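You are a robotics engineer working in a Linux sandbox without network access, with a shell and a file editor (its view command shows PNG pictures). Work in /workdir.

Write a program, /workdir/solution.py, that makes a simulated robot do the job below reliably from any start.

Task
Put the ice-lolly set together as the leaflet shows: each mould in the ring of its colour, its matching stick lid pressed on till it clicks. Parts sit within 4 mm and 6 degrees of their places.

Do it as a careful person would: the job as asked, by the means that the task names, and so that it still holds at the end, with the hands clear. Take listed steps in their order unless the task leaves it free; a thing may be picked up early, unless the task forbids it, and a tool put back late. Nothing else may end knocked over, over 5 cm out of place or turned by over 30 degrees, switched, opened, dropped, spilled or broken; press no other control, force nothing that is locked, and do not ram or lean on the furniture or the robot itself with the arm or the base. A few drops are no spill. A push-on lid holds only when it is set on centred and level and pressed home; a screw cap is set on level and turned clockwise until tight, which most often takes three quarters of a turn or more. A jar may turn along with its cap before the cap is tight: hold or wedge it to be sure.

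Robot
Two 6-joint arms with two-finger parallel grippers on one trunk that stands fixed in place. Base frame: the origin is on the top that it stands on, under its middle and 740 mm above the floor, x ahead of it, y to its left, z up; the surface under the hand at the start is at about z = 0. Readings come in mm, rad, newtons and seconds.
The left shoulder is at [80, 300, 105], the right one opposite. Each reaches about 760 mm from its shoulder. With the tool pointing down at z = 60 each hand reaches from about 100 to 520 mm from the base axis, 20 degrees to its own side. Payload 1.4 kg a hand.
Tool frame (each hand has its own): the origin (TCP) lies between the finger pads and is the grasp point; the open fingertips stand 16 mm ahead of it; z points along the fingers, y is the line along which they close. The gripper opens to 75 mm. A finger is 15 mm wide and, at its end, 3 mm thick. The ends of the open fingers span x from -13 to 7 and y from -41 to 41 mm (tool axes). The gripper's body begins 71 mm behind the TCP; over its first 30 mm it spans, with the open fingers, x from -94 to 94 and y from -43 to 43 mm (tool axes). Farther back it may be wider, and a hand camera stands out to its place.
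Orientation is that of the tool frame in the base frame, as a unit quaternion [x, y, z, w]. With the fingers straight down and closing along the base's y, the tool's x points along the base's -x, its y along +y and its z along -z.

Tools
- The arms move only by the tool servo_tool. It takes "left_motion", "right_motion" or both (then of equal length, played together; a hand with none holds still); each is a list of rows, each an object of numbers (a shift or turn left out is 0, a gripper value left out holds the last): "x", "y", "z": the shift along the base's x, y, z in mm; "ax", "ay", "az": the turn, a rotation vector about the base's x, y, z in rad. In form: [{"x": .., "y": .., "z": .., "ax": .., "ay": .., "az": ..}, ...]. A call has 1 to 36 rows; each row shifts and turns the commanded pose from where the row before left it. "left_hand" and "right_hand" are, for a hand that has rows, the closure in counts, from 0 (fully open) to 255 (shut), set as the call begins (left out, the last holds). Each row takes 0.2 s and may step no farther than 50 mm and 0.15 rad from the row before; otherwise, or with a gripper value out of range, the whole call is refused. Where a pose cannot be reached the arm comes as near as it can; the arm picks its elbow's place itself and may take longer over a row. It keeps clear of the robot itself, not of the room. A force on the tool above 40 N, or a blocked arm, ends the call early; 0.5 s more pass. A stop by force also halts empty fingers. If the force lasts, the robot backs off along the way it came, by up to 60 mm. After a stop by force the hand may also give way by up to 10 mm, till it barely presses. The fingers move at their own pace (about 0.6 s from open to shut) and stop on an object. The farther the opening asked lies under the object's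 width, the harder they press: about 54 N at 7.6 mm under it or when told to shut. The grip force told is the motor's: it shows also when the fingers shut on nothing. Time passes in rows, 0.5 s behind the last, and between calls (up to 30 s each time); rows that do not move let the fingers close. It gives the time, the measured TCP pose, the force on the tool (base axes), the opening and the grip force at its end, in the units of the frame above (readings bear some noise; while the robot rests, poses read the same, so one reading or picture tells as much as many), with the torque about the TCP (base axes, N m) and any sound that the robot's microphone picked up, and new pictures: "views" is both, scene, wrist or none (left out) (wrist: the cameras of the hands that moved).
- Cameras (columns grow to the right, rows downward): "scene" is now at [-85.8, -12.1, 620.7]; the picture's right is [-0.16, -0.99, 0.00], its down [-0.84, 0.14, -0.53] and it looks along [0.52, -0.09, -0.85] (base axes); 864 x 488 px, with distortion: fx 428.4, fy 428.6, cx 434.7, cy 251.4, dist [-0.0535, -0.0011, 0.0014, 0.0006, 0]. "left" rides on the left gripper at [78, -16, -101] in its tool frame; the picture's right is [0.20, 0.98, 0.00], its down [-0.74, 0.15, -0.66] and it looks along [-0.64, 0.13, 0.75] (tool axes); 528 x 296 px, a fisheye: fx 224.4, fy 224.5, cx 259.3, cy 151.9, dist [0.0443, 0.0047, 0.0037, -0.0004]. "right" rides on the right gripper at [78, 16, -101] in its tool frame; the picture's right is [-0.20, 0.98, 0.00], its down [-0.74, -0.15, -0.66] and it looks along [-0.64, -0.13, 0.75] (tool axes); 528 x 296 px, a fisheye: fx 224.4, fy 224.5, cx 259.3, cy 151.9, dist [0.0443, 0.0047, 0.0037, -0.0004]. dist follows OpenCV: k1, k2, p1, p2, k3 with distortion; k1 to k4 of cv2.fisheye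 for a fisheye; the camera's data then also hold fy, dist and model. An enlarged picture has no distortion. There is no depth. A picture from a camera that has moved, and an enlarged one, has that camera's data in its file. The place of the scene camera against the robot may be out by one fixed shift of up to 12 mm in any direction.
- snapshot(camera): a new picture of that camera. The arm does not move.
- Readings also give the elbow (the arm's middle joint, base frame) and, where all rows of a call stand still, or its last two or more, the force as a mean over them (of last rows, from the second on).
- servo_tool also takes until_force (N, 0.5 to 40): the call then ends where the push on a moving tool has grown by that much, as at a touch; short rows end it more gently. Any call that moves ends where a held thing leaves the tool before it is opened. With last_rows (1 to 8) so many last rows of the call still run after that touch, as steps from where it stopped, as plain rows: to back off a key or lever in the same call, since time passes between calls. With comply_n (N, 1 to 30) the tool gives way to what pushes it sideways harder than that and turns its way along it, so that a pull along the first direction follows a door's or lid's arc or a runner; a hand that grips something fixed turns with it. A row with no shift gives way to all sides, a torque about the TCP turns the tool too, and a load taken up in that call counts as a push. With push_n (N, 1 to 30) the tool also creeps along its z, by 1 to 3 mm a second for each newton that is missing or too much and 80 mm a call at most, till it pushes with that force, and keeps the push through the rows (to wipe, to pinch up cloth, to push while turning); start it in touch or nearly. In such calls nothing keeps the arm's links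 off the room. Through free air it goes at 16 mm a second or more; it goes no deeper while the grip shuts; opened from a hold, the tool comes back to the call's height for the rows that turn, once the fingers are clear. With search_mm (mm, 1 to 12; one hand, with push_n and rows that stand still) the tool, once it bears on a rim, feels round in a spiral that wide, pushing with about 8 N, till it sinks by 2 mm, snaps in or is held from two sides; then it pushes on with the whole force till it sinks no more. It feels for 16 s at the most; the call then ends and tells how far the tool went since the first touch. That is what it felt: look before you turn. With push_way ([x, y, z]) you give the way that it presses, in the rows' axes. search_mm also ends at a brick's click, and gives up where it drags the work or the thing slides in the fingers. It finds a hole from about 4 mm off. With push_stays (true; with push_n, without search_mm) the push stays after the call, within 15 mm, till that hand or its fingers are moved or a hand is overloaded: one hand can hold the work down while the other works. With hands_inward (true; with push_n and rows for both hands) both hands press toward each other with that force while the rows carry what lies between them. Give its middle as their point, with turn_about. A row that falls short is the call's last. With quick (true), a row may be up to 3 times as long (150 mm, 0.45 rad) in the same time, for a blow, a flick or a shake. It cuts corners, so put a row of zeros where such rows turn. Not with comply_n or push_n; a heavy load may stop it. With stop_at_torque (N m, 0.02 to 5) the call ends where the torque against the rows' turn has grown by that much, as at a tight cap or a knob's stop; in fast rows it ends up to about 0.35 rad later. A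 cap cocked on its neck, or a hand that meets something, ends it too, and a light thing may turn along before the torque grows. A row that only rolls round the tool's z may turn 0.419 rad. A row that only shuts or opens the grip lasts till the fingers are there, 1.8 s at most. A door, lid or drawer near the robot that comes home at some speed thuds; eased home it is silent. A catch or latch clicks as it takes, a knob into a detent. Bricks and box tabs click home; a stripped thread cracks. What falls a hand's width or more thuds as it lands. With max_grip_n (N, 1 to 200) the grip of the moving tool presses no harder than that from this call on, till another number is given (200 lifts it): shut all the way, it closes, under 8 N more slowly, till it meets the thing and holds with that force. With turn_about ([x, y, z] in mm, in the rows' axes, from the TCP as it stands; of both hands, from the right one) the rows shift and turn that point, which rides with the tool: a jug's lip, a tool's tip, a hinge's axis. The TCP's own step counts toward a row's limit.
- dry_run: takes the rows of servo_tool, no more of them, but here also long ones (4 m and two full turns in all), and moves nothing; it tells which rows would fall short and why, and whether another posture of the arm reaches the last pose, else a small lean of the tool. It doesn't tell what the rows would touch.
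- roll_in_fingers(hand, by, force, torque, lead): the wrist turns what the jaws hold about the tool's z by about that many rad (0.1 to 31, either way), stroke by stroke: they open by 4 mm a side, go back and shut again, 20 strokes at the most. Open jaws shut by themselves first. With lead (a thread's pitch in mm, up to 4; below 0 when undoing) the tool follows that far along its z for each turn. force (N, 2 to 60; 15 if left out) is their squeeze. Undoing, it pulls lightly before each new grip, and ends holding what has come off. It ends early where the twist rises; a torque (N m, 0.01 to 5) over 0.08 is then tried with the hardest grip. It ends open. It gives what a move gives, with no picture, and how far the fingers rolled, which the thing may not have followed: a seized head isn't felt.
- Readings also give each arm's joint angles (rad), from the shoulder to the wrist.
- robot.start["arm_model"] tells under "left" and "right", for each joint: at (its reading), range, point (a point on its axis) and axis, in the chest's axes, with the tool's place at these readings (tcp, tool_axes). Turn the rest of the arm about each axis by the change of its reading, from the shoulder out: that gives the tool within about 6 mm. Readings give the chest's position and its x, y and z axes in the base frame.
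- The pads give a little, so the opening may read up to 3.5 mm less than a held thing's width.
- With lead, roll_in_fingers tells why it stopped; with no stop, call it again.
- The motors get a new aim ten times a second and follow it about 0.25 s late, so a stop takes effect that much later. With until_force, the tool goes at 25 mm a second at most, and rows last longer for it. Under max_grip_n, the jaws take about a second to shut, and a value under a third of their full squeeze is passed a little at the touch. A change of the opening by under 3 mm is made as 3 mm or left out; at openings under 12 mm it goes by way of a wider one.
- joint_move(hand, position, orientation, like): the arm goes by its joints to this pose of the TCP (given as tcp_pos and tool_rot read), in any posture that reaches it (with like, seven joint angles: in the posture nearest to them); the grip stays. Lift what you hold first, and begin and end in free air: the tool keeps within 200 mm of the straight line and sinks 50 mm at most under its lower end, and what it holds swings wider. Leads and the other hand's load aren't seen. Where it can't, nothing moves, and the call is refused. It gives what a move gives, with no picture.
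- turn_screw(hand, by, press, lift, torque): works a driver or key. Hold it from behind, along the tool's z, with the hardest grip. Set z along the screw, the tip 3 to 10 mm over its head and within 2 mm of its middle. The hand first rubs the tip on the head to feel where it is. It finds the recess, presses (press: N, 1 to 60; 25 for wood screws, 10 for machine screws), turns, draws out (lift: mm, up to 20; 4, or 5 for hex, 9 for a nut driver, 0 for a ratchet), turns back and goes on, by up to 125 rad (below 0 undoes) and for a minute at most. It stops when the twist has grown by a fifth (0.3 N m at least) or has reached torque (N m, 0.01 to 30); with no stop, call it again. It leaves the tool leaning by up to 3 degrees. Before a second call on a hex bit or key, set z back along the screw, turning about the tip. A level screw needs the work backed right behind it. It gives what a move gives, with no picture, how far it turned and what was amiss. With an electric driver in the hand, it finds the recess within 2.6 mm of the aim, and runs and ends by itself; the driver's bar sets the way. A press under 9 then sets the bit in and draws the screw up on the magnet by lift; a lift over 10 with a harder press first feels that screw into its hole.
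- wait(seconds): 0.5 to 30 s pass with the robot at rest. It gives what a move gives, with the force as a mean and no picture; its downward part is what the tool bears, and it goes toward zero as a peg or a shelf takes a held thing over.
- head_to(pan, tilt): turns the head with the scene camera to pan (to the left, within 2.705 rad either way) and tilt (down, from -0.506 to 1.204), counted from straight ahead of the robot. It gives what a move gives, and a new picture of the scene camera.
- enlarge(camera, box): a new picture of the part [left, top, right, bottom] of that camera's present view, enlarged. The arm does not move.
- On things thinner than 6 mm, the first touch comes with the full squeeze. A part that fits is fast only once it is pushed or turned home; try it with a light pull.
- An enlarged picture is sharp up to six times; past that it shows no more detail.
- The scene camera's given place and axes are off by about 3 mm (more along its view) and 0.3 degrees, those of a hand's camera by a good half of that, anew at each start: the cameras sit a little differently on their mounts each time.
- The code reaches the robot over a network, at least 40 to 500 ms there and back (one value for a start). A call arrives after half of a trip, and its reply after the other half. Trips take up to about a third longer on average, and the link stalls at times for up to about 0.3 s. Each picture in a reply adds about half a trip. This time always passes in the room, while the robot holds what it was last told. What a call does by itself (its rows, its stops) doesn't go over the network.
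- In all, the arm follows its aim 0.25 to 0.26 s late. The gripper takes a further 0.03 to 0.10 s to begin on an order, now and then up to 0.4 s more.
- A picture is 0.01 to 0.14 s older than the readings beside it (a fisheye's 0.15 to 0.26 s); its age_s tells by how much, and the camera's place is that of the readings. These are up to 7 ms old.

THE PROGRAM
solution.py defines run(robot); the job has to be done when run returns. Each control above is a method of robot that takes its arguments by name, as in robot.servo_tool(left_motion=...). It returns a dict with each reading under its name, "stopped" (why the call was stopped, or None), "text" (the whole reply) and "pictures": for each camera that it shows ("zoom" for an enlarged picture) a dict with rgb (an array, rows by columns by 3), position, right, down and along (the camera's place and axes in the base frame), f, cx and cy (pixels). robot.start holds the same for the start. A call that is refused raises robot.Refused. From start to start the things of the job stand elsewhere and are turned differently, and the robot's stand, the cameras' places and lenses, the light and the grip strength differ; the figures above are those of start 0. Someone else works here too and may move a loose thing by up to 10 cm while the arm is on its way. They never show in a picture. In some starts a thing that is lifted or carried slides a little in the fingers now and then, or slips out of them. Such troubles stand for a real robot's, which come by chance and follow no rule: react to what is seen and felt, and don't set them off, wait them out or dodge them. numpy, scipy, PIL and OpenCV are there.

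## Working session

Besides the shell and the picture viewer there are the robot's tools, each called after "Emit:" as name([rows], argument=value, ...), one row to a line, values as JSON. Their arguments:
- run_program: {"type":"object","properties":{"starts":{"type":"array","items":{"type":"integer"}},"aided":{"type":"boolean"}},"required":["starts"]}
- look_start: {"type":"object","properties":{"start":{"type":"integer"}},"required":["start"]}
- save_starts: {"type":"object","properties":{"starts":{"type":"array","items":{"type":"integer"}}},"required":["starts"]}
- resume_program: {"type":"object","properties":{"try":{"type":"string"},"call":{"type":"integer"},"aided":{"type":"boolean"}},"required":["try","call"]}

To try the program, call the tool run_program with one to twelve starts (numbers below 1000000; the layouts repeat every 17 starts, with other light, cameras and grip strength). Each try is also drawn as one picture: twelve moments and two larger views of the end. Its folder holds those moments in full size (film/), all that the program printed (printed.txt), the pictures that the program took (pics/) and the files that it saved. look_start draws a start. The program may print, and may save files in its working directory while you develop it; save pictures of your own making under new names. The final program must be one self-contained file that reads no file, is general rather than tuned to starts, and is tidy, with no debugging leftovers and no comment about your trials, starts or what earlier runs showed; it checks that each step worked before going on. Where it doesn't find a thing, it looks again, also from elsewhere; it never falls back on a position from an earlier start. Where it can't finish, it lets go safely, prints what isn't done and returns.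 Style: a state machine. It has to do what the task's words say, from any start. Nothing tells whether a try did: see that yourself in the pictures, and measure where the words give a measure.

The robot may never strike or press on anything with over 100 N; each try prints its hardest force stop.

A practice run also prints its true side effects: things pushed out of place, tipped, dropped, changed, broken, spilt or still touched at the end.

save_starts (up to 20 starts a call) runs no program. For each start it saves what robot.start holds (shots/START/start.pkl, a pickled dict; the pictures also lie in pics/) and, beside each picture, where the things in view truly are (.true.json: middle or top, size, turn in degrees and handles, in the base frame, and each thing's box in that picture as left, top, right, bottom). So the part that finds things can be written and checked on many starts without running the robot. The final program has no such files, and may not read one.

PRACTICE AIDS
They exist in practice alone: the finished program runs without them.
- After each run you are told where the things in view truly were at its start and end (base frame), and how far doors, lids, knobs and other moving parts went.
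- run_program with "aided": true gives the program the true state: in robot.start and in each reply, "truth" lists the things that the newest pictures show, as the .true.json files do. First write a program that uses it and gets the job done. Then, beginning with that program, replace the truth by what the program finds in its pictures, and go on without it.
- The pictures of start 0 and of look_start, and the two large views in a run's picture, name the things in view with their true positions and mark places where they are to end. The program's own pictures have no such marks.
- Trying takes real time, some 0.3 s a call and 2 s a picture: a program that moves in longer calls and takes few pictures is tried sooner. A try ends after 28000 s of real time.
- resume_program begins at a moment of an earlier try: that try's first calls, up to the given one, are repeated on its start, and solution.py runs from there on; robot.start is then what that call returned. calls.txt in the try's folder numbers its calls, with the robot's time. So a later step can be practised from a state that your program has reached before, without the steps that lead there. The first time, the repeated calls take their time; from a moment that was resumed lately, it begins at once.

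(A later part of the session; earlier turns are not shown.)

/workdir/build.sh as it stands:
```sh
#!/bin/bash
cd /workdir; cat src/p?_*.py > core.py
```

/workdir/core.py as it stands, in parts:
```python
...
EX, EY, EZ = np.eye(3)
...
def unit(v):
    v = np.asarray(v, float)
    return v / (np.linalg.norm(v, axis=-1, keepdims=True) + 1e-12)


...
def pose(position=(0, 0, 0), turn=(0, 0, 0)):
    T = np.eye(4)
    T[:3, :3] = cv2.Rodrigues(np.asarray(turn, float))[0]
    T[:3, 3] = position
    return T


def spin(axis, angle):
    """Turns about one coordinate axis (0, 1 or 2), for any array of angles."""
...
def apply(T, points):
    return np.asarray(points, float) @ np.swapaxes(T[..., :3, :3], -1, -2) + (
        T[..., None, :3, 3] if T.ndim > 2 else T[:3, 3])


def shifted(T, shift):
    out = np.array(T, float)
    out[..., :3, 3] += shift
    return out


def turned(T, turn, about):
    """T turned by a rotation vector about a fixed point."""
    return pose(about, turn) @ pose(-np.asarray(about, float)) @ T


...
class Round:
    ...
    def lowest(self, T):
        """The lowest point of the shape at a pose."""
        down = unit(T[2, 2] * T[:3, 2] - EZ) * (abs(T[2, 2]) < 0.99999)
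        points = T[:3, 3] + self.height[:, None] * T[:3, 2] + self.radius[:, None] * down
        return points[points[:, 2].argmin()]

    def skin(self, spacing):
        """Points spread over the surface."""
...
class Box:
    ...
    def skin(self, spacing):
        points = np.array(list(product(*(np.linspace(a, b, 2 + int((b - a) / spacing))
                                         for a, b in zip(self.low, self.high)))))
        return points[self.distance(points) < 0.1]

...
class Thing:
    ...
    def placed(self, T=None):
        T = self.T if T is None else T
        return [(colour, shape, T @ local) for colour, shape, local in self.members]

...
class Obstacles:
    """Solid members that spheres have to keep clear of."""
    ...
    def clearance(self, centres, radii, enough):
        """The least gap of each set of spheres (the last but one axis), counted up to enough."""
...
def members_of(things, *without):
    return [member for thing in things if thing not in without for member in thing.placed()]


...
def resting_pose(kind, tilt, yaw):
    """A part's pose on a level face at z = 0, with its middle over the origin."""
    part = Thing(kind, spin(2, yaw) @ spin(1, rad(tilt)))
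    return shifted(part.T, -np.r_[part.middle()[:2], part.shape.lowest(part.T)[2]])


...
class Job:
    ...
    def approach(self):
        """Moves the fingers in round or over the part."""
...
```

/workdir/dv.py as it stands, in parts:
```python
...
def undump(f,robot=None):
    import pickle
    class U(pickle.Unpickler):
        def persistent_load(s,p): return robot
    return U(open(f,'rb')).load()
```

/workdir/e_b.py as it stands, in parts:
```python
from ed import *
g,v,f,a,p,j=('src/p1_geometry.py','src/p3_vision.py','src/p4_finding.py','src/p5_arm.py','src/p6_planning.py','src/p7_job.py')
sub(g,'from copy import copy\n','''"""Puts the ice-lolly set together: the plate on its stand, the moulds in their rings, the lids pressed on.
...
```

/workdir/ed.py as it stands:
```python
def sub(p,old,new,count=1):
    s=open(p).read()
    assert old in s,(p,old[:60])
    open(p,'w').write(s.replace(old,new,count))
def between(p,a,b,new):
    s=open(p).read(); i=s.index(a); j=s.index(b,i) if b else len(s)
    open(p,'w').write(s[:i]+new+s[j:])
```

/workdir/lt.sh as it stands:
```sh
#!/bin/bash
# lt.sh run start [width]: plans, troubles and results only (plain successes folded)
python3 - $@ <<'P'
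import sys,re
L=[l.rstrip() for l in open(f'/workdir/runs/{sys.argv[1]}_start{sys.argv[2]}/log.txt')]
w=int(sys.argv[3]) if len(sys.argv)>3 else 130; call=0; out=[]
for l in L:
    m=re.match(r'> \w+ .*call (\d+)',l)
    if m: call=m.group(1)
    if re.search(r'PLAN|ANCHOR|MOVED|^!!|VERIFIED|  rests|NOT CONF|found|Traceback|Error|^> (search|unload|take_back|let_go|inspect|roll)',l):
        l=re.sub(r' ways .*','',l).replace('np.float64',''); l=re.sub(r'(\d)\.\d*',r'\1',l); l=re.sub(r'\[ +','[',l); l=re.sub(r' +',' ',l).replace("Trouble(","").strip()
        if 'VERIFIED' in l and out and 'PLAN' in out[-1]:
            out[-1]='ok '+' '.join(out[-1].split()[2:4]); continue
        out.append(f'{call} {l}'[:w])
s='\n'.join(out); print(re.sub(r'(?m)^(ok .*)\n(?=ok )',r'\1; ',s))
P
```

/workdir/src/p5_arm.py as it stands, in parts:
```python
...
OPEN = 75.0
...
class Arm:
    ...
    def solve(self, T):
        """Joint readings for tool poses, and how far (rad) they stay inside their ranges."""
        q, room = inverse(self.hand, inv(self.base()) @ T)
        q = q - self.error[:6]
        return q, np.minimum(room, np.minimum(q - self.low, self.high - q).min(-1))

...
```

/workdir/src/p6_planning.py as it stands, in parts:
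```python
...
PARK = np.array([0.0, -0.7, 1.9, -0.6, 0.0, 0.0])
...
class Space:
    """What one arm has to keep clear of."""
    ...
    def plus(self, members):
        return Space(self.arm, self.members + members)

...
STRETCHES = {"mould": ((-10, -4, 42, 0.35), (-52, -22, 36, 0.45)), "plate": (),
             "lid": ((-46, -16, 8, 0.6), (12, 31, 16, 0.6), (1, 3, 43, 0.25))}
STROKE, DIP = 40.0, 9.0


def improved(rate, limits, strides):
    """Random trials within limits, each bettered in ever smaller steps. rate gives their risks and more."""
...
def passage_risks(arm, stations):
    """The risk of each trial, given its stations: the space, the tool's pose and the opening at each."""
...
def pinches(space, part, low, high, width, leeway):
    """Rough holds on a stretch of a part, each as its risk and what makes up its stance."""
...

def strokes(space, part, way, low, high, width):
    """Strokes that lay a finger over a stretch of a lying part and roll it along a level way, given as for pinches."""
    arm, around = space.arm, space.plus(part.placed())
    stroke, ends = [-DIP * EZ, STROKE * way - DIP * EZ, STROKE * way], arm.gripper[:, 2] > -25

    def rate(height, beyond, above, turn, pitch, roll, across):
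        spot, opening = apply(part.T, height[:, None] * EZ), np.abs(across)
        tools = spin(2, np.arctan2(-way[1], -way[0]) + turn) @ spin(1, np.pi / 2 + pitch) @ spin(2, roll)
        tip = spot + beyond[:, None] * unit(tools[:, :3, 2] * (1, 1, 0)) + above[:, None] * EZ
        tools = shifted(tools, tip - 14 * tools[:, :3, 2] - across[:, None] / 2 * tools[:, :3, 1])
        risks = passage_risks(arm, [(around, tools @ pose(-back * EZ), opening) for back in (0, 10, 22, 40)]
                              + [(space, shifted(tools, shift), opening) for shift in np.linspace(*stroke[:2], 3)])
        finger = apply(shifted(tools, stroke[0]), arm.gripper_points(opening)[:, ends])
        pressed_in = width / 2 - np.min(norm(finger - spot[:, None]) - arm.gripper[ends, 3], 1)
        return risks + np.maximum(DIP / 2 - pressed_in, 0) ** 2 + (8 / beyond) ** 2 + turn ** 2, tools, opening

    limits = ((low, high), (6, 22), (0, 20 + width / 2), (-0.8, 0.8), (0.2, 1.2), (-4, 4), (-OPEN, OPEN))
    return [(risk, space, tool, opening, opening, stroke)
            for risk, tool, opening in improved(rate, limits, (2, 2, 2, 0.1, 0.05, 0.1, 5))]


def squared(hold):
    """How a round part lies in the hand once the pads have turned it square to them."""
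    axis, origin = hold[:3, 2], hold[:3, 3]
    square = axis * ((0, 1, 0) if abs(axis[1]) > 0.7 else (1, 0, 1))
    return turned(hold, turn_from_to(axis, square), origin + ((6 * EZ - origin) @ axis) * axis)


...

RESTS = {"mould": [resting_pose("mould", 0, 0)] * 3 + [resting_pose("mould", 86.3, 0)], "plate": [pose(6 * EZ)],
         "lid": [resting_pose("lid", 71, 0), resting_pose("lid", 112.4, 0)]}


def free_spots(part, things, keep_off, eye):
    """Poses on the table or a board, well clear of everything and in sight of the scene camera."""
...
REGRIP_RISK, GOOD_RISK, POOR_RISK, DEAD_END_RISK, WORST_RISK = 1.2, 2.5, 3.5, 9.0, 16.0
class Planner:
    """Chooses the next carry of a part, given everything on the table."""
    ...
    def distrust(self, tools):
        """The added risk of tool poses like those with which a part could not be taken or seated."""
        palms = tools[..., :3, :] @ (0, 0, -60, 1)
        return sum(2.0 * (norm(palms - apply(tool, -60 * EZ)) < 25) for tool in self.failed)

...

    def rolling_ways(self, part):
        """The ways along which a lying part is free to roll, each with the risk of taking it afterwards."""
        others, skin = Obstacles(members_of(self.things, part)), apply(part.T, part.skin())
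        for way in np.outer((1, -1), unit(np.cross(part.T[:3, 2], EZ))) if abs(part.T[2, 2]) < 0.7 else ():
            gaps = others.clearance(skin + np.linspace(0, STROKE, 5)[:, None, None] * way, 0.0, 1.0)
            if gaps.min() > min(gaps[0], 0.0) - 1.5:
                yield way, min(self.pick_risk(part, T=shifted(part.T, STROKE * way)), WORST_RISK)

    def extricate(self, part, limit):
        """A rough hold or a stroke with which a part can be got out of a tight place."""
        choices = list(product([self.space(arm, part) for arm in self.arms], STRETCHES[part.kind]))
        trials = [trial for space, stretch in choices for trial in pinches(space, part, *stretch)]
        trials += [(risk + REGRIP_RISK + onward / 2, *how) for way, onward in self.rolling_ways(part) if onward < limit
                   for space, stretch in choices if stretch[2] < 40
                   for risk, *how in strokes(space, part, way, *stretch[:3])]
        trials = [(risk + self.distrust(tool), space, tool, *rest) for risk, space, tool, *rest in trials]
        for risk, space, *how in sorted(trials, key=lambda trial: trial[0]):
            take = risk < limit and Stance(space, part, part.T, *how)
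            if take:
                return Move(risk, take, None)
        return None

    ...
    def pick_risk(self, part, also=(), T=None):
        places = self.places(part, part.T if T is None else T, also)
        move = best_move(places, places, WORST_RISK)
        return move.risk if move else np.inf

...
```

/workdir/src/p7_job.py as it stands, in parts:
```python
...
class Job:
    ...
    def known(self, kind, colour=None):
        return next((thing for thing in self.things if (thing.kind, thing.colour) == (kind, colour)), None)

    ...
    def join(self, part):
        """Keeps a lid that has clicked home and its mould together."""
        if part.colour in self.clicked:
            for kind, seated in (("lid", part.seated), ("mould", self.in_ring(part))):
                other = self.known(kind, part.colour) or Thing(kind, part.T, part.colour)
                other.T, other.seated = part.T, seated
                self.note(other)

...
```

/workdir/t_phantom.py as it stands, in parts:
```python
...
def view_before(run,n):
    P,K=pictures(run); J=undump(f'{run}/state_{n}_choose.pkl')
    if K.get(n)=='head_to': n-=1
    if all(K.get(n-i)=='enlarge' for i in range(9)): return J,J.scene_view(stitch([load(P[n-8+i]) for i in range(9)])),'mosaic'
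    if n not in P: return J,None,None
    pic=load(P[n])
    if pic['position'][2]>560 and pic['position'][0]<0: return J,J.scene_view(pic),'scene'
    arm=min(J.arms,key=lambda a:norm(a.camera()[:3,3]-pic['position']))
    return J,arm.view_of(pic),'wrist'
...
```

View /workdir/runs/051_start166/film.png

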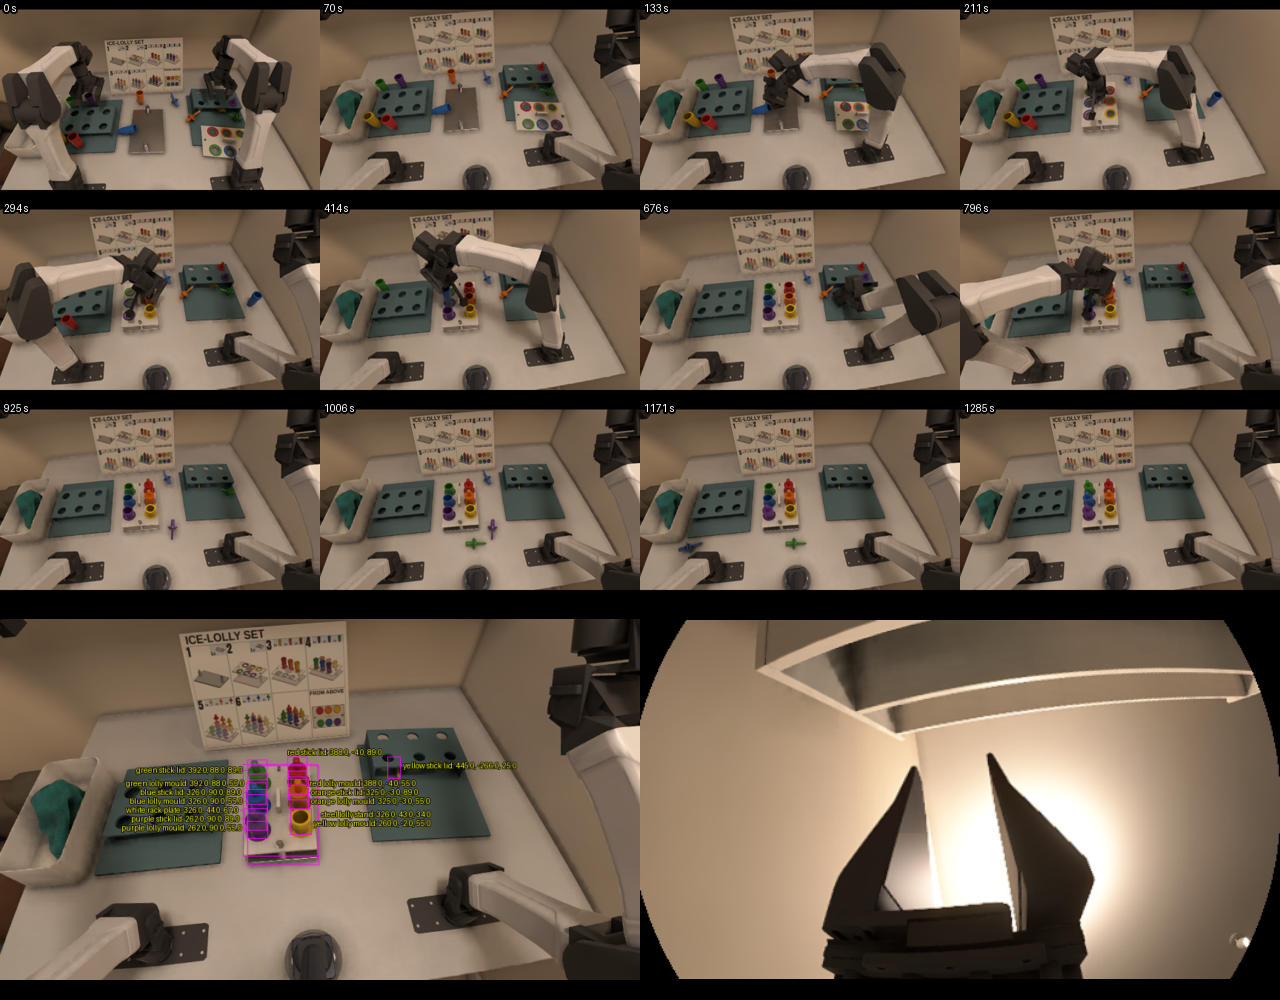

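```bash
cd /workdir && awk '/^> inspect yellow lid call 247/,/^> survey.*call 321/' runs/051_start166/log.txt | grep -v "^> \(choose\|survey\|check\)" | sed 's/np.float64//g; s/  */ /g' | cut -c1-260; for r in runs/0{36,3[7-9],4[0-4]}_start{30,47,115,132,149}; do [ -f $r/log.txt ] && { echo $r; b=$(basename $r); ./lt.sh ${b%%_*} ${b##*start} 120 | grep -i "yellow \(stick \)\?lid" ; }; done 2>/dev/null
```

```text
> inspect yellow lid call 247
 #248 t484.9 r sweep 29 off [4.6 0.3 1.5] 0.9d F [-0.3, -0.7, 0.0] gap 67.9
 fit82 learn right doubt 7 miss -1.0 marks +1 q [ 0.1 -0.4 2.3 0.9 0.5 1.1] err [ 0.1 0.3 -0.3 2.9 0.9 0. ] [11.7 1.6 -4.4]
 #drift [-0.8 -0.2 -0.7]
 found yellow lid [ 416.7 -323. 31.4] t112
 PLAN yellow lid [ 416.7 -323. 31.4] t112 right w75 lean 121 r4.9 to ROLL ways at [-45.1 6.9 -39.4] z [0.73, -0.63, -0.26] [[0, 0, 0], [-28, 9, 0], [-47, 25, 6]] [[0, 0, 55]] cpu 20.4
> reach yellow lid call 250
 #251 t507.7 r set_fingers 4 {'right_hand': 1} off [3.6 0.1 0.7] 0.7d F [0.1, -0.2, 0.4] gap 75.0
 #252 t512.6 r sweep 22 off [ 2.2 0.6 -1.8] 1.4d F [0.0, 0.1, 1.1] gap 75.0
 fit83 learn right doubt 7 miss 2.3 marks +5 q [ 0.5 -0.4 2.9 -0.4 1.1 1.9] err [ 0. 0.3 -0.1 2.7 0.9 -0. ] [11.5 1.7 -3.4]
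 fit84 reach[0] yellow lid at [ 415.5 -328.2 28.8] t111.9 moved [0.6 2. 0.3] 1.2d n=123 share=0.52 | vs truth [-0.6 3. -0.2] t112
> approach yellow lid call 254
 #255 t516.6 r approach 15 {'until_force': 12} off [ 1.8 -2.1 -0.8] 0.3d F [0.4, -0.6, 0.7] gap 75.0
 #256 t517.6 r settle 2 off [ 0.9 0.9 -1.8] 0.5d F [0.2, -0.2, -0.5] gap 75.0
 #257 t518.5 r settle 2 off [0.8 1.6 1.2] 0.5d F [1.1, 0.3, -1.9] gap 75.0
 #258 t519.5 r settle 2 off [-0.7 -0.3 -1. ] 0.3d F [0.7, -0.3, 0.8] gap 75.0
> roll yellow lid call 258
 MOVED yellow stick lid [418.0, -324.0, 32.0] -> [409.0, -323.0, 32.0] t 112 call 259
 #259 t524.6 r roll 23 off [-0.4 -0.4 1.6] 0.8d F [-1.0, -0.5, -0.7] gap 75.0
 #260 t527.8 r roll 13 off [ 0.1 -0. 1.3] 0.6d F [0.5, -0.9, 0.1] gap 75.0
 #261 t533.6 r sweep 26 off [ 4.2 -1.2 -3.2] 1.0d F [-0.1, 0.6, -0.6] gap 75.0
 found yellow lid [ 408.7 -323.1 32.1] t112
 PLAN yellow lid [ 408.7 -323.1 32.1] t112 right w73 lean 115 r4.5 to ROLL ways at [-45. 12.5 -33.8] z [0.86, -0.22, -0.46] [[-39, 10, 21], [-39, 10, 56]] [[-47, 12, 25]] cpu 18.1
> reach yellow lid call 270
 #271 t556.5 r set_fingers 4 {'right_hand': 8} off [ 2.9 -1.1 -1.8] 0.6d F [0.2, -0.4, -0.4] gap 75.0
 #272 t562.3 r sweep 26 off [4.1 0.8 2.9] 1.0d F [0.3, -0.6, -0.7] gap 75.0
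 #273 t563.3 r settle 2 off [1. 0.4 0.7] 0.3d F [1.2, 0.0, -0.1] gap 75.0
 fit85 learn right doubt 7 miss 1.7 marks +3 q [-0.1 -0.7 2.7 -0. 0.1 1.6] err [ 0.1 0.3 -0.1 2.7 0.9 -0. ] [11.5 1.6 -3.4]
 #drift [ 0.3 0.3 -0.8]
 fit86 reach[0] yellow lid at [ 408.4 -331.1 28.7] t112.4 moved [-0.8 -0.6 -0.3] 0.7d n=90 share=0.54 | vs truth [-1. -0.7 -0.3] t112
> approach yellow lid call 275
 MOVED yellow stick lid [409.0, -323.0, 32.0] -> [417.0, -323.0, 32.0] t 112 call 276
 #276 t568.2 r approach 20 {'until_force': 12} off [-2. -1.1 -5. ] 1.3d F [0.7, -0.2, -0.6] gap 75.0
 #277 t569.2 r settle 2 off [-0.2 1. -1.2] 0.5d F [0.6, -0.1, -0.5] gap 75.0
 #278 t570.2 r settle 2 off [-0.7 0.7 -0.4] 0.1d F [-0.1, -0.1, 0.1] gap 75.0
> roll yellow lid call 278
 #279 t575.4 r roll 23 off [ 1.7 -1.7 4.2] 0.8d F [-0.3, 1.4, -0.2] gap 75.0
 #280 t578.7 r roll 14 off [ 2. -1.8 2.1] 0.9d F [1.1, 0.2, -1.4] gap 75.0
 #281 t584.5 r sweep 26 off [ 5.6 -1.3 -2.1] 0.8d F [-0.6, -0.1, -0.8] gap 75.0
 found yellow lid [ 417.8 -323. 32.1] t112
 PLAN yellow lid [ 417.8 -323. 32.1] t112 left w46 lean 120 r6.3 to ROLL ways at [-34.7 -2.4 -29.4] z [0.78, -0.6, -0.2] [[0, 0, 0], [-29, 8, 0], [-48, 23, 5]] [[0, 0, 55]] cpu 17.4
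> reach yellow lid call 290
 #291 t607.1 l set_fingers 4 {'left_hand': 98} off [ 0.6 -2.9 2.1] 0.3d F [1.0, 0.1, -0.2] gap 46.7
 #292 t615.1 l sweep 36 off [-2.3 -0.2 -1.1] 1.4d F [-0.5, 1.8, 0.5] gap 46.7
 #293 t618.4 l sweep 14 off [ 0.3 -0.8 1.4] 0.7d F [-0.5, 2.3, 1.3] gap 46.7
 fit87 learn left doubt 7 miss 5.9 marks +5 q [-1.3 1. 1.2 -0.4 -0.5 1.5] err [-0.6 0.7 -1.1 -1.5 -2.6 2.3] [-8.4 -3.7 -1.8]
 #drift [-0.8 -1.2 0.2]
 fit88 reach[0] yellow lid at [ 416.7 -331.5 29.3] t112.2 moved [ 0. -1.2 0.2] 0.6d n=108 share=0.60 | vs truth [-0.1 -1.2 0.3] t112
> approach yellow lid call 295
 #296 t622.8 l approach 15 {'until_force': 12} off [-1.1 -1.4 3.9] 0.3d F [-0.1, 0.7, 0.2] gap 46.7
 #297 t623.7 l settle 2 off [-0.1 -0.1 1.8] 0.2d F [-1.2, 3.2, 1.2] gap 46.7
 #298 t624.7 l settle 2 off [-0.1 -0.1 -1.3] 0.2d F [-1.0, 1.2, 0.8] gap 46.7
 #299 t625.6 l settle 2 off [-0.1 -0.1 -1.3] 0.2d F [0.3, 2.0, 0.6] gap 46.7
> roll yellow lid call 299
 MOVED yellow stick lid [418.0, -323.0, 32.0] -> [410.0, -309.0, 25.0] t 71 call 300
 #300 t630.8 l roll 23 off [ 1.5 0.2 -3.7] 0.5d F [0.5, 1.0, -0.9] gap 46.7
 #301 t634.0 l roll 13 off [ 1.3 0.1 -2.7] 0.5d F [0.4, -3.0, -1.1] gap 46.7
 #302 t641.7 l sweep 36 off [ 0.9 1.1 -0.2] 0.8d F [-0.1, 0.8, 0.4] gap 46.7
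 found yellow lid [ 409.8 -308.9 25.7] t71
 PLAN yellow lid [ 409.8 -308.9 25.7] t71 right w8 lean -95 r2.0 to PINCH ways at [ -7.9 -7.6 -18.9] z [0.76, 0.03, -0.65] [[-42, -1, 36]] [[0, 0, 3], [-56, 21, 3], [-56, 21, 18]] cpu 16.5
> reach yellow lid call 311
 #312 t663.5 r set_fingers 4 {'right_hand': 206} off [ 4.1 -0.6 -0.5] 0.4d F [-0.7, -0.8, -0.3] gap 14.5
 #313 t670.5 r sweep 32 off [4.5 0.6 3.9] 1.3d F [0.5, 0.4, 0.6] gap 14.5
 #314 t671.4 r settle 2 off [ 0.9 0.1 -1.1] 0.4d F [1.5, 1.1, -0.6] gap 14.5
 fit89 learn right doubt 7 miss -1.0 marks +2 q [ 0.2 -0.6 2.9 -0. 0.1 -1.9] err [ 0.1 0.3 -0.1 2.7 0.9 -0. ] [11.5 1.5 -3.4]
 #drift [1. 1. 0.7]
 fit90 reach[0] yellow lid at [ 414.3 -315.3 27.2] t71.0 moved [ 1.1 0.3 -1.1] 0.2d n=90 share=0.49 | vs truth [ 0.9 0.4 -0.4] t71
> approach yellow lid call 316
 MOVED yellow stick lid [410.0, -309.0, 25.0] -> [421.0, -304.0, 25.0] t 70 call 317
 #317 t675.4 r approach 15 {'until_force': 12} off [ 1.1 2.2 -0.4] 0.8d F [-0.1, 0.3, 2.0] gap 14.5
 #318 t676.3 r settle 2 off [ 0.7 -0.9 -0.2] 0.6d F [0.5, 0.8, -0.9] gap 14.5
> grasp yellow lid call 318
 MOVED yellow stick lid [420.0, -305.0, 25.0] -> [445.0, -266.0, 25.0] t 71 call 319
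 #319 t677.9 r set_fingers 4 {'right_hand': 255} off [ 1. -0.5 0.5] 0.6d F [-0.4, -0.8, 0.6] gap 0.0
!! grasp Trouble('the fingers closed to 0.0 mm on the yellow lid')
PRINT grasp: the fingers closed to 0.0 mm on the yellow lid
> recover yellow lid call 319
 #320 t679.5 r set_fingers 4 {'right_hand': 206} off [ 0.4 -1.6 -0.5] 0.6d F [-0.2, 0.2, -0.5] gap 14.0
 #321 t682.8 r recover 14 off [-0.5 -1.7 -1.7] 0.7d F [0.0, -0.5, -0.1] gap 14.0
runs/036_start30
253 > inspect yellow lid call 253
253 found yellow lid [417 -323 30] t110
256 PLAN yellow lid [417 -323 30] t110 right w74 lean 113 r4 to ROLL
262 > roll yellow lid call 262
264 found yellow lid [417 -323 32] t113
274 PLAN yellow lid [417 -323 32] t113 left w69 lean 126 r6 to ROLL
281 > roll yellow lid call 281
281 MOVED yellow stick lid [421, -324, 32] -> [417, -311, 25] t 71 call 282
283 found yellow lid [417 -310 25] t71
293 PLAN yellow lid [417 -310 25] t71 right w8 lean -110 r4 to PINCH
302 > unload yellow lid call 302
311 rests yellow lid [142 -507 24] t116
314 PLAN yellow lid [142 -507 24] t116 right w16 lean 75 r2 to SEAT
319 !! approach 'the hand met something on its way to the yellow lid')
333 PLAN yellow lid [142 -508 23] t113 right w43 lean 82 r1 to [266 -369 28] t71
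350 rests yellow lid [260 -378 26] t70
ok yellow lid
runs/038_start47
253 > inspect yellow lid call 253
253 found yellow lid [417 -325 32] t110
278 PLAN yellow lid [417 -325 32] t110 left w48 lean 111 r4 to ROLL
286 > roll yellow lid call 286
286 MOVED yellow stick lid [418, -324, 32] -> [393, -315, 29] t 90 call 287
288 found yellow lid [393 -316 28] t90
298 PLAN yellow lid [393 -316 28] t90 right w8 lean -68 r2 to [268 -339 28] t71
317 rests yellow lid [261 -346 26] t70
ok yellow lid; ok orange lid; ok red lid; ok purple lid
runs/041_start115
285 > inspect yellow lid call 285
285 found yellow lid [417 -323 31] t113
310 PLAN yellow lid [417 -323 31] t113 left w32 lean 115 r4 to ROLL
317 > roll yellow lid call 317
317 MOVED yellow stick lid [418, -324, 32] -> [404, -310, 25] t 71 call 318
319 found yellow lid [404 -309 25] t71
329 PLAN yellow lid [404 -309 25] t71 right w8 lean -89 r1 to PINCH
333 MOVED yellow stick lid [404, -310, 25] -> [411, -308, 25] t 71 call 334
339 > unload yellow lid call 339
347 rests yellow lid [354 -260 31 ] t112
ok yellow lid
runs/043_start115
252 > inspect yellow lid call 252
252 found yellow lid [418 -322 31 ] t112
255 PLAN yellow lid [418 -322 31 ] t112 right w74 lean 120 r4 to ROLL
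259 MOVED yellow stick lid [418, -324, 32] -> [426, -327, 32] t 112 call 260
263 > roll yellow lid call 263
265 found yellow lid [420 -324 37] t115
395 PLAN yellow lid [420 -324 37] t115 right w73 lean 116 r3 to ROLL
401 > roll yellow lid call 401
401 MOVED yellow stick lid [424, -327, 32] -> [410, -319, 32] t 112 call 402
403 found yellow lid [410 -318 32] t112
413 PLAN yellow lid [410 -318 32] t112 right w75 lean 94 r3 to ROLL
421 > roll yellow lid call 421
423 found yellow lid [407 -314 37] t114
433 PLAN yellow lid [407 -314 37] t114 right w16 lean 89 r1 to PINCH
437 PLAN yellow lid [411 -317 32] t114 right w5 lean 112 r3 to ROLL
441 MOVED yellow stick lid [411, -317, 32] -> [418, -322, 32] t 112 call 442
442 > roll yellow lid call 442
442 MOVED yellow stick lid [418, -322, 32] -> [411, -317, 32] t 112 call 443
444 found yellow lid [414 -318 29] t115
454 PLAN yellow lid [414 -318 29] t115 left w30 lean 103 r4 to ROLL
461 PLAN yellow lid [413 -317 37] t112 left w16 lean 127 r2 to PINCH
466 MOVED yellow stick lid [411, -317, 32] -> [422, -326, 32] t 112 call 467
470 !! grasp 'the fingers closed to 0 mm on the yellow lid')
471 MOVED yellow stick lid [421, -329, 32] -> [414, -323, 32] t 112 call 473
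491 PLAN yellow lid [411 -320 37 ] t113 right w16 lean 99 r1 to PINCH
495 PLAN yellow lid [414 -323 32 ] t113 right w72 lean -76 r3 to ROLL
501 > roll yellow lid call 501
501 MOVED yellow stick lid [414, -323, 32] -> [381, -318, 32] t 112 call 502
503 found yellow lid [381 -317 32] t113
513 PLAN yellow lid [381 -317 32] t113 right w8 lean -75 r1 to [307 -325 28] t71
532 rests yellow lid [302 -333 25] t70
ok yellow lid; ok purple lid
runs/042_start132
247 > inspect yellow lid call 247
247 found yellow lid [417 -323 30] t112
250 PLAN yellow lid [417 -323 30] t112 right w73 lean 120 r4 to ROLL
254 MOVED yellow stick lid [418, -324, 32] -> [426, -327, 32] t 113 call 255
256 > roll yellow lid call 256
258 found yellow lid [427 -327 32] t113
412 PLAN yellow lid [427 -327 32] t113 right w66 lean 99 r4 to ROLL
416 MOVED yellow stick lid [427, -327, 32] -> [434, -331, 32] t 113 call 417
420 > roll yellow lid call 420
420 MOVED yellow stick lid [434, -332, 32] -> [427, -326, 32] t 112 call 421
422 found yellow lid [427 -326 32] t113 unsure
432 > inspect yellow lid call 432
432 found yellow lid [431 -334 34] t111
435 !! choose 'no way to take the yellow lid')
452 > inspect yellow lid call 452
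452 found yellow lid [427 -328 31] t112
455 PLAN yellow lid [427 -328 31] t112 right w66 lean 107 r6 to ROLL
463 > roll yellow lid call 463
463 MOVED yellow stick lid [427, -326, 32] -> [398, -308, 32] t 112 call 464
465 found yellow lid [398 -308 32 ] t113
475 PLAN yellow lid [398 -308 32 ] t113 right w16 lean 89 r1 to PINCH
485 > unload yellow lid call 485
494 rests yellow lid [140 -60 12] t72
ok yellow lid; ok purple lid
runs/043_start149
244 > inspect yellow lid call 244
244 found yellow lid [417 -326 31] t112
247 PLAN yellow lid [417 -326 31] t112 right w45 lean 122 r5 to ROLL
253 > roll yellow lid call 253
255 found yellow lid [417 -325 32] t112 unsure
265 > inspect yellow lid call 265
265 found yellow lid [417 -324 31] t112
286 PLAN yellow lid [417 -324 31] t112 left w52 lean 116 r6 to ROLL
295 > roll yellow lid call 295
295 MOVED yellow stick lid [418, -325, 32] -> [390, -323, 31] t 98 call 296
295 MOVED yellow stick lid [390, -323, 31] -> [393, -330, 32] t 112 call 297
297 found yellow lid [393 -330 32] t113
307 PLAN yellow lid [393 -330 32] t113 right w8 lean -82 r2 to [178 -368 20] t71
325 rests yellow lid [173 -375 17] t70
ok yellow lid; ok orange lid; ok red lid; ok purple lid
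```

```bash
cd /workdir && grep -n "def resting_pose" -A8 src/*.py | cut -d- -f3-; grep -n "^LID\|^MOULD\|^SHAPES" -A1 src/p2_shapes.py; ls runs/051_start166/state_*choose* | tr '\n' ' ' | sed 's/runs.051_start166.state_//g; s/_choose.pkl//g'; echo; head -12 t_phantom.py
```

```text
src/p4_finding.py:235:def resting_pose(kind, tilt, yaw):
    """A part's pose on a level face at z = 0, with its middle over the origin."""
    part = Thing(kind, spin(2, yaw) @ spin(1, rad(tilt)))
    return shifted(part.T, -np.r_[part.middle()[:2], part.shape.lowest(part.T)[2]])


def propped(T):
    """A lying part's pose if its low end rests on a board's edge."""
    return turned(T, 0.2 * np.sign(T[2, 2]) * unit(np.cross(EZ, T[:3, 2])), T[:3, 3])
137:MOULD = Round([(0, 21), (-14, 21)], [(-14, 18), (-57, 18), (-85, 11.5)])
138:LID = Round([(36, 4), (34.8, 6.8), (32, 8), (4, 8)], [(4, 20.5), (3, 21.5), (0, 21.5)],
139-            [(0, 14.4), (-5.7, 14.4), (-7, 13)], [(-7, 4), (-49, 4), (-52, 2)])
140:SHAPES = {"mould": MOULD, "lid": LID, "closed mould": Round(*LID.pieces[:2], *MOULD.pieces)}
141-KINDS = ("mould", "lid")
--
147:LID_HOLES = [(x, y, 15) for x in (47, 122) for y in (-80, 0, 80)]
148-BOARD_TOP, LID_RACK_TOP = 8.0, 64.0
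107 127 150 173 197 224 247 250 270 290 311 331 338 341 363 391 423 444 468 477 484 487 497 49 504 507 517 524 555 579 609 640 647 80 
"""Views just before each 'choose' state of a run, and what find_parts makes of them."""
from bench import *
from multiprocessing import Pool
cv2.setNumThreads(1)
def pictures(run):
    calls=[l.split() for l in open(run+'/calls.txt')]; n=[int(c[0]) for c in calls if c[3] in('head_to','enlarge','snapshot')]
    pics=[p for p in sorted(glob.glob(run+'/pics/*.png'),key=lambda p:int(os.path.basename(p).split('_')[0])) if '/000_' not in p]
    return dict(zip(n,pics)),{int(c[0]):c[3] for c in calls}
def view_before(run,n):
    P,K=pictures(run); J=undump(f'{run}/state_{n}_choose.pkl')
    if K.get(n)=='head_to': n-=1
    if all(K.get(n-i)=='enlarge' for i in range(9)): return J,J.scene_view(stitch([load(P[n-8+i]) for i in range(9)])),'mosaic'
```

```bash
cd /workdir && cat > e_c.py <<'E'
from ed import *
P5='src/p5_arm.py'; P6='src/p6_planning.py'; P7='src/p7_job.py'
sub(P6,'''RESTS = {"mould": [resting_pose("mould", 0, 0)] * 3 + [resting_pose("mould", 86.3, 0)], "plate": [pose(6 * EZ)],
         "lid": [resting_pose("lid", 71, 0), resting_pose("lid", 112.4, 0)]}


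''','')
sub(P6,'''STROKE, DIP = 40.0, 9.0
''','''RESTS = {"mould": [resting_pose("mould", 0, 0)] * 3 + [resting_pose("mould", 86.3, 0)], "plate": [pose(6 * EZ)],
         "lid": [resting_pose("lid", 71, 0), resting_pose("lid", 112.4, 0)]}
STROKE, HOOK = 40.0, 10.0       # how far a finger draws a part along, and how deep it should reach behind it
''')
between(P6,'def strokes(','def squared(','''def rolled(part, height, distance):
    """The pose of a lying part that is pressed down at a height along its axis and drawn that far sideways there.

    It rolls as a cone does, round the point where its axis meets the ground.
    """
    rest = min(RESTS[part.kind], key=lambda T: apply(T, height * EZ)[2])
    T, apex = spin(2, np.arctan2(part.T[1, 2], part.T[0, 2])) @ rest, -rest[2, 3] / rest[2, 2]
    T = shifted(T, np.r_[(part.T - T)[:2, 3], part.shape.lowest(part.T)[2]])
    return turned(T, np.arctan(distance / (height - apex)) * EZ, apply(T, apex * EZ))


def strokes(space, part, way, low, high, width):
    """Strokes that hook a finger over a stretch of a lying part and draw it along a level way, given as for pinches."""
    arm, around, pressed = space.arm, space.plus(part.placed()), rolled(part, (low + high) / 2, 0.0)

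    def rate(height, beyond, above, hook, turn, pitch, roll, across):
        spot, opening = apply(part.T, height[:, None] * EZ), np.abs(across)
        tools = spin(2, np.arctan2(-way[1], -way[0]) + turn) @ spin(1, np.pi / 2 + pitch) @ spin(2, roll)
        tip = spot + beyond[:, None] * unit(tools[:, :3, 2] * (1, 1, 0)) + above[:, None] * EZ
        tools = shifted(tools, tip - 14 * tools[:, :3, 2] - across[:, None] / 2 * tools[:, :3, 1])
        dip = np.minimum(apply(pressed, height[:, None] * EZ) + (width / 2 - hook[:, None]) * EZ - tip, 0) * EZ
        stroke = [dip, dip + STROKE / 2 * way, dip + STROKE * way, 0 * dip + STROKE * way]
        risks = passage_risks(arm, [(space, shifted(tools, shift), opening) for shift in stroke])
        risks += passage_risks(arm, [(around, tools @ pose(-back * EZ), opening) for back in (0, 10, 22, 40)])
        risks += ((HOOK - hook) / 3) ** 2 + ((width / 2 + 4) / beyond) ** 2 + turn ** 2
        return risks, tools, opening, np.stack(stroke, 1)

    limits = ((low, high), (6, 18 + width / 2), (0, 20 + width / 2), (3, HOOK), (-0.8, 0.8), (0.2, 1.2), (-4, 4),
              (-OPEN, OPEN))
    return [(risk, space, tool, opening, opening, list(stroke))
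            for risk, tool, opening, stroke in improved(rate, limits, (2, 2, 2, 1, 0.1, 0.05, 0.1, 5))]


''')
between(P6,'    def rolling_ways(','    def extricate(','''    def rolling_ways(self, part, low, high):
        """The ways along which a stretch of a lying part can be drawn, each with the risk of taking it afterwards."""
        others = Obstacles(members_of(self.things, part))
        for sign in (1, -1) if abs(part.T[2, 2]) < 0.7 else ():
            poses = np.array([rolled(part, (low + high) / 2, sign * d) for d in np.linspace(0, STROKE, 6)])
            gaps = others.clearance(apply(poses, part.skin()), 0.0, 1.0)
            if gaps.min() > min(gaps[0], 0.0) - 1.5:
                yield sign * unit(np.cross(EZ, part.T[:3, 2])), self.pick_risk(part, T=poses[-1])

''')
between(P6,'        choices = list(product([self.space(arm, part)','        trials = [(risk + self.distrust(tool)','''        spaces, stretches = [self.space(arm, part) for arm in self.arms], STRETCHES[part.kind]
        trials = [trial for space, stretch in product(spaces, stretches) for trial in pinches(space, part, *stretch)]
        trials += [(risk + REGRIP_RISK + onward / 2, *how) for low, high, width, _ in stretches if width < 40
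                   for way, onward in self.rolling_ways(part, low, high) if onward < limit
                   for space in spaces for risk, *how in strokes(space, part, way, low, high, width)]
''')
E
PYTHONPATH=. python3 e_c.py && ./build.sh && cat > t_hook.py <<'E'
from bench import *
import sys,time
from multiprocessing import Pool
cv2.setNumThreads(1)
def one(a):
    f,without=a
    J=undump('runs/'+f); J.planner.grips=Planner(J.arms,J.things).grips; P=J.planner; P.failed=[]
    for arm in J.arms: arm.q=arm.target=PARK
    J.things[:]=[t for t in J.things if t.name not in without]
    part=J.known('lid','yellow'); out=[f'{f} -{without} lid {part.T[:3,3]} axis {part.T[:3,2].round(2).tolist()} pick {P.pick_risk(part):.1f}']
    for arm in J.arms:
        space=P.space(arm,part)
        for st in STRETCHES['lid']:
            r=min(pinches(space,part,*st),key=lambda t:t[0])
            if r[0]<10: out.append(f'  {arm.hand} pinch {st[2]} r{r[0]:.1f} open {r[4]:.0f}')
            if st[2]<40:
                for way,on in P.rolling_ways(part,*st[:2]):
                    if on>16: continue
                    r=min(strokes(space,part,way,*st[:3]),key=lambda t:t[0]); _,_,tool,op,_,stroke=r
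                    q=arm.solve(tool[None])[0]
                    out.append(f'  {arm.hand} stroke {st[2]} way {way[:2]} on {on:.1f} r{r[0]:.1f} op {op:.0f} dip {stroke[0][2]:.0f} z {tool[:3,2].round(2).tolist()} gap part {Space(arm,part.placed()).gaps(q,op,15.)[0]:.1f} world {space.gaps(q,op,15.)[0]:.1f} low {space.gaps(arm.solve(shifted(tool,stroke[0])[None])[0],op,15.)[0]:.1f}')
    return '\n'.join(out)
if __name__=='__main__':
    N=('green lid','purple lid','orange lid','red lid')
    for o in Pool(4).map(one,[('051_start166/state_250_choose.pkl',()),('051_start166/state_250_choose.pkl',N),('051_start166/state_311_choose.pkl',()),('051_start166/state_487_choose.pkl',())]): print(o)
E
time python3 t_hook.py
```

```text
051_start166/state_250_choose.pkl -() lid [ 414.9 -330.2   28.4] axis [-0.21, -0.9, -0.37] pick inf
  left stroke 8 way [-1.   0.2] on 0.3 r5.8 op 69 dip -50 z [0.46, -0.75, -0.47] gap part 15.0 world 1.4 low 2.6
  left stroke 16 way [-1.   0.2] on 0.6 r19.4 op 61 dip -26 z [0.92, -0.34, -0.2] gap part 0.3 world 0.2 low 1.3
  right stroke 8 way [-1.   0.2] on 0.3 r2.3 op 75 dip -46 z [0.69, -0.29, -0.66] gap part 15.0 world 3.4 low 2.7
  right stroke 16 way [-1.   0.2] on 0.6 r17.1 op 66 dip -22 z [0.86, -0.18, -0.48] gap part 0.5 world 0.4 low 4.1
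051_start166/state_250_choose.pkl -('green lid', 'purple lid', 'orange lid', 'red lid') lid [ 414.9 -330.2   28.4] axis [-0.21, -0.9, -0.37] pick inf
  left stroke 8 way [-1.   0.2] on 0.3 r4.6 op 58 dip -27 z [0.77, -0.59, -0.24] gap part 2.6 world 2.4 low 3.3
  left stroke 16 way [-1.   0.2] on 0.6 r20.2 op 55 dip -23 z [0.95, -0.25, -0.2] gap part 0.4 world 0.4 low 2.3
  right stroke 8 way [-1.   0.2] on 0.3 r2.1 op 75 dip -46 z [0.72, -0.19, -0.67] gap part 15.0 world 3.4 low 3.1
  right stroke 16 way [-1.   0.2] on 0.6 r1.1 op 74 dip -12 z [0.85, -0.11, -0.51] gap part 4.6 world 4.8 low 5.8
051_start166/state_311_choose.pkl -() lid [ 413.3 -315.6   28.3] axis [0.43, -0.84, 0.32] pick inf
  left pinch 8 r8.9 open 17
  left stroke 8 way [-0.9 -0.5] on 0.6 r3.3 op 68 dip -21 z [0.94, -0.21, -0.27] gap part 5.1 world 6.7 low 2.8
  left stroke 16 way [-0.9 -0.5] on 2.1 r189.0 op 5 dip -25 z [0.92, -0.23, -0.3] gap part -2.2 world -4.3 low -0.1
  right pinch 8 r2.0 open 14
  right stroke 8 way [-0.9 -0.5] on 0.6 r1.1 op 74 dip -12 z [0.75, 0.26, -0.61] gap part 6.6 world 7.5 low 3.8
  right stroke 16 way [-0.9 -0.5] on 2.1 r66.2 op 48 dip -24 z [0.91, -0.31, -0.27] gap part -1.2 world -1.1 low 1.8
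051_start166/state_487_choose.pkl -() lid [ 452.1 -266.8   27.6] axis [0.95, -0.02, 0.32] pick inf
real	0m36.263s
user	1m8.699s
sys	0m1.940s
```

```bash
cd /workdir && cat > e_c.py <<'E'
from ed import *
P5='src/p5_arm.py'; P6='src/p6_planning.py'; P7='src/p7_job.py'
sub(P6,"return turned(T, np.arctan(distance / (height - apex)) * EZ","return turned(T, distance / (height - apex) * EZ")
sub(P6,"and drawn that far sideways there.","and rolled that far there.")
between(P6,'    def rate(height, beyond, above, hook','def squared(','''    def rate(height, beyond, above, hook, turn, pitch, roll, across):
        tools = spin(2, np.arctan2(-way[1], -way[0]) + turn) @ spin(1, np.pi / 2 + pitch) @ spin(2, roll)
        tip = apply(pressed, height[:, None] * EZ) - beyond[:, None] * way + (width / 2 - hook + above)[:, None] * EZ
        tools = shifted(tools, tip - 14 * tools[:, :3, 2] - across[:, None] / 2 * tools[:, :3, 1])
        dip, opening = -above[:, None] * EZ, np.abs(across)
        stroke = np.stack([dip, dip + STROKE * way, 0 * dip + STROKE * way], 1)
        shifts = [share * dip for share in (0.25, 0.5, 0.75, 1)] + [dip + STROKE / 2 * way, stroke[:, 1], stroke[:, 2]]
        risks = (passage_risks(arm, [(around, tools @ pose(-back * EZ), opening) for back in (0, 10, 22, 40)])
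                 + passage_risks(arm, [(space, shifted(tools, shift), opening) for shift in shifts]))
        return risks + ((HOOK - hook) / 3) ** 2 + ((width / 2 + 4) / beyond) ** 2 + turn ** 2 / 3, tools, opening, stroke

    limits = ((low, high), (6, 18 + width / 2), (0, 42), (3, HOOK), (-1.6, 1.6), (0.2, 1.2), (-4, 4), (-OPEN, OPEN))
    return [(risk, space, tool, opening, opening, list(stroke))
            for risk, tool, opening, stroke in improved(rate, limits, (2, 2, 2, 1, 0.1, 0.05, 0.1, 5))]


''')
between(P6,'    def rolling_ways(','    def extricate(','''    def rolling_ways(self, part, low, high):
        """The ways along which a stretch of a lying part can be drawn, each with the risk of taking it afterwards.

        A part that comes free only after a second stroke counts too.
        """
        others = Obstacles(members_of(self.things, part))
        for sign in (1, -1) if abs(part.T[2, 2]) < 0.7 else ():
            poses = np.array([rolled(part, (low + high) / 2, sign * STROKE * k / 5) for k in range(9)])
            gaps = others.clearance(apply(poses, part.skin()), 0.0, 1.0)
            risks = [self.pick_risk(part, T=poses[k]) + further for k, further in ((4, 0.0), (8, POOR_RISK))
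                     if gaps[:k + 1].min() > min(gaps[0], 0.0) - 1.5]
            yield sign * unit(np.cross(EZ, part.T[:3, 2])), min(risks, default=np.inf)

''')
sub(P6,"trials += [(risk + REGRIP_RISK + onward / 2, *how)","trials += [(risk + onward / 2, *how)")
E
PYTHONPATH=. python3 e_c.py && ./build.sh && time python3 t_hook.py
```

```text
051_start166/state_250_choose.pkl -() lid [ 414.9 -330.2   28.4] axis [-0.21, -0.9, -0.37] pick inf
  left stroke 8 way [-1.   0.2] on 0.3 r1.7 op 71 dip -6 z [0.58, -0.72, -0.37] gap part 7.1 world 7.1 low 3.4
  left stroke 16 way [-1.   0.2] on 0.6 r18.6 op 43 dip -27 z [0.93, -0.32, -0.2] gap part 0.5 world 0.5 low 1.4
  right stroke 8 way [-1.   0.2] on 0.3 r1.8 op 73 dip -1 z [0.85, -0.07, -0.51] gap part 4.8 world 4.6 low 3.4
  right stroke 16 way [-1.   0.2] on 0.6 r20.4 op 62 dip -28 z [0.88, -0.26, -0.38] gap part 0.5 world 0.5 low 4.2
051_start166/state_250_choose.pkl -('green lid', 'purple lid', 'orange lid', 'red lid') lid [ 414.9 -330.2   28.4] axis [-0.21, -0.9, -0.37] pick inf
  left stroke 8 way [-1.   0.2] on 0.3 r1.7 op 69 dip -7 z [0.55, -0.75, -0.36] gap part 6.7 world 6.8 low 3.3
  left stroke 16 way [-1.   0.2] on 0.6 r14.6 op 40 dip -23 z [0.92, -0.32, -0.21] gap part 0.6 world 0.6 low 1.9
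  right stroke 8 way [-1.   0.2] on 0.3 r1.2 op 73 dip -1 z [0.85, -0.28, -0.45] gap part 5.1 world 5.3 low 4.0
  right stroke 16 way [-1.   0.2] on 0.6 r0.9 op 71 dip -12 z [0.9, 0.1, -0.43] gap part 5.6 world 5.9 low 6.9
051_start166/state_311_choose.pkl -() lid [ 413.3 -315.6   28.3] axis [0.43, -0.84, 0.32] pick inf
  left pinch 8 r8.9 open 17
  left stroke 8 way [-0.9 -0.5] on 0.4 r1.3 op 69 dip -15 z [0.67, -0.66, -0.35] gap part 8.0 world 11.8 low 5.0
  left stroke 16 way [-0.9 -0.5] on 5.0 r142.2 op 75 dip -3 z [0.47, -0.79, -0.4] gap part -3.9 world 7.3 low 7.7
  right pinch 8 r2.0 open 14
  right stroke 8 way [-0.9 -0.5] on 0.4 r0.8 op 74 dip -10 z [0.77, 0.0, -0.63] gap part 7.1 world 7.4 low 5.3
  right stroke 16 way [-0.9 -0.5] on 5.0 r71.3 op 74 dip -19 z [0.75, -0.58, -0.32] gap part -1.3 world -0.5 low 15.0
051_start166/state_487_choose.pkl -() lid [ 452.1 -266.8   27.6] axis [0.95, -0.02, 0.32] pick inf
  left stroke 8 way [-0. -1.] on 3.8 r199.5 op 14 dip -26 z [0.92, -0.05, -0.38] gap part 15.0 world 2.0 low -5.7
  right stroke 8 way [-0. -1.] on 3.8 r1.2 op 73 dip -6 z [0.77, 0.37, -0.52] gap part 7.8 world 9.8 low 5.2
real	0m52.308s
user	1m38.478s
sys	0m2.885s
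```

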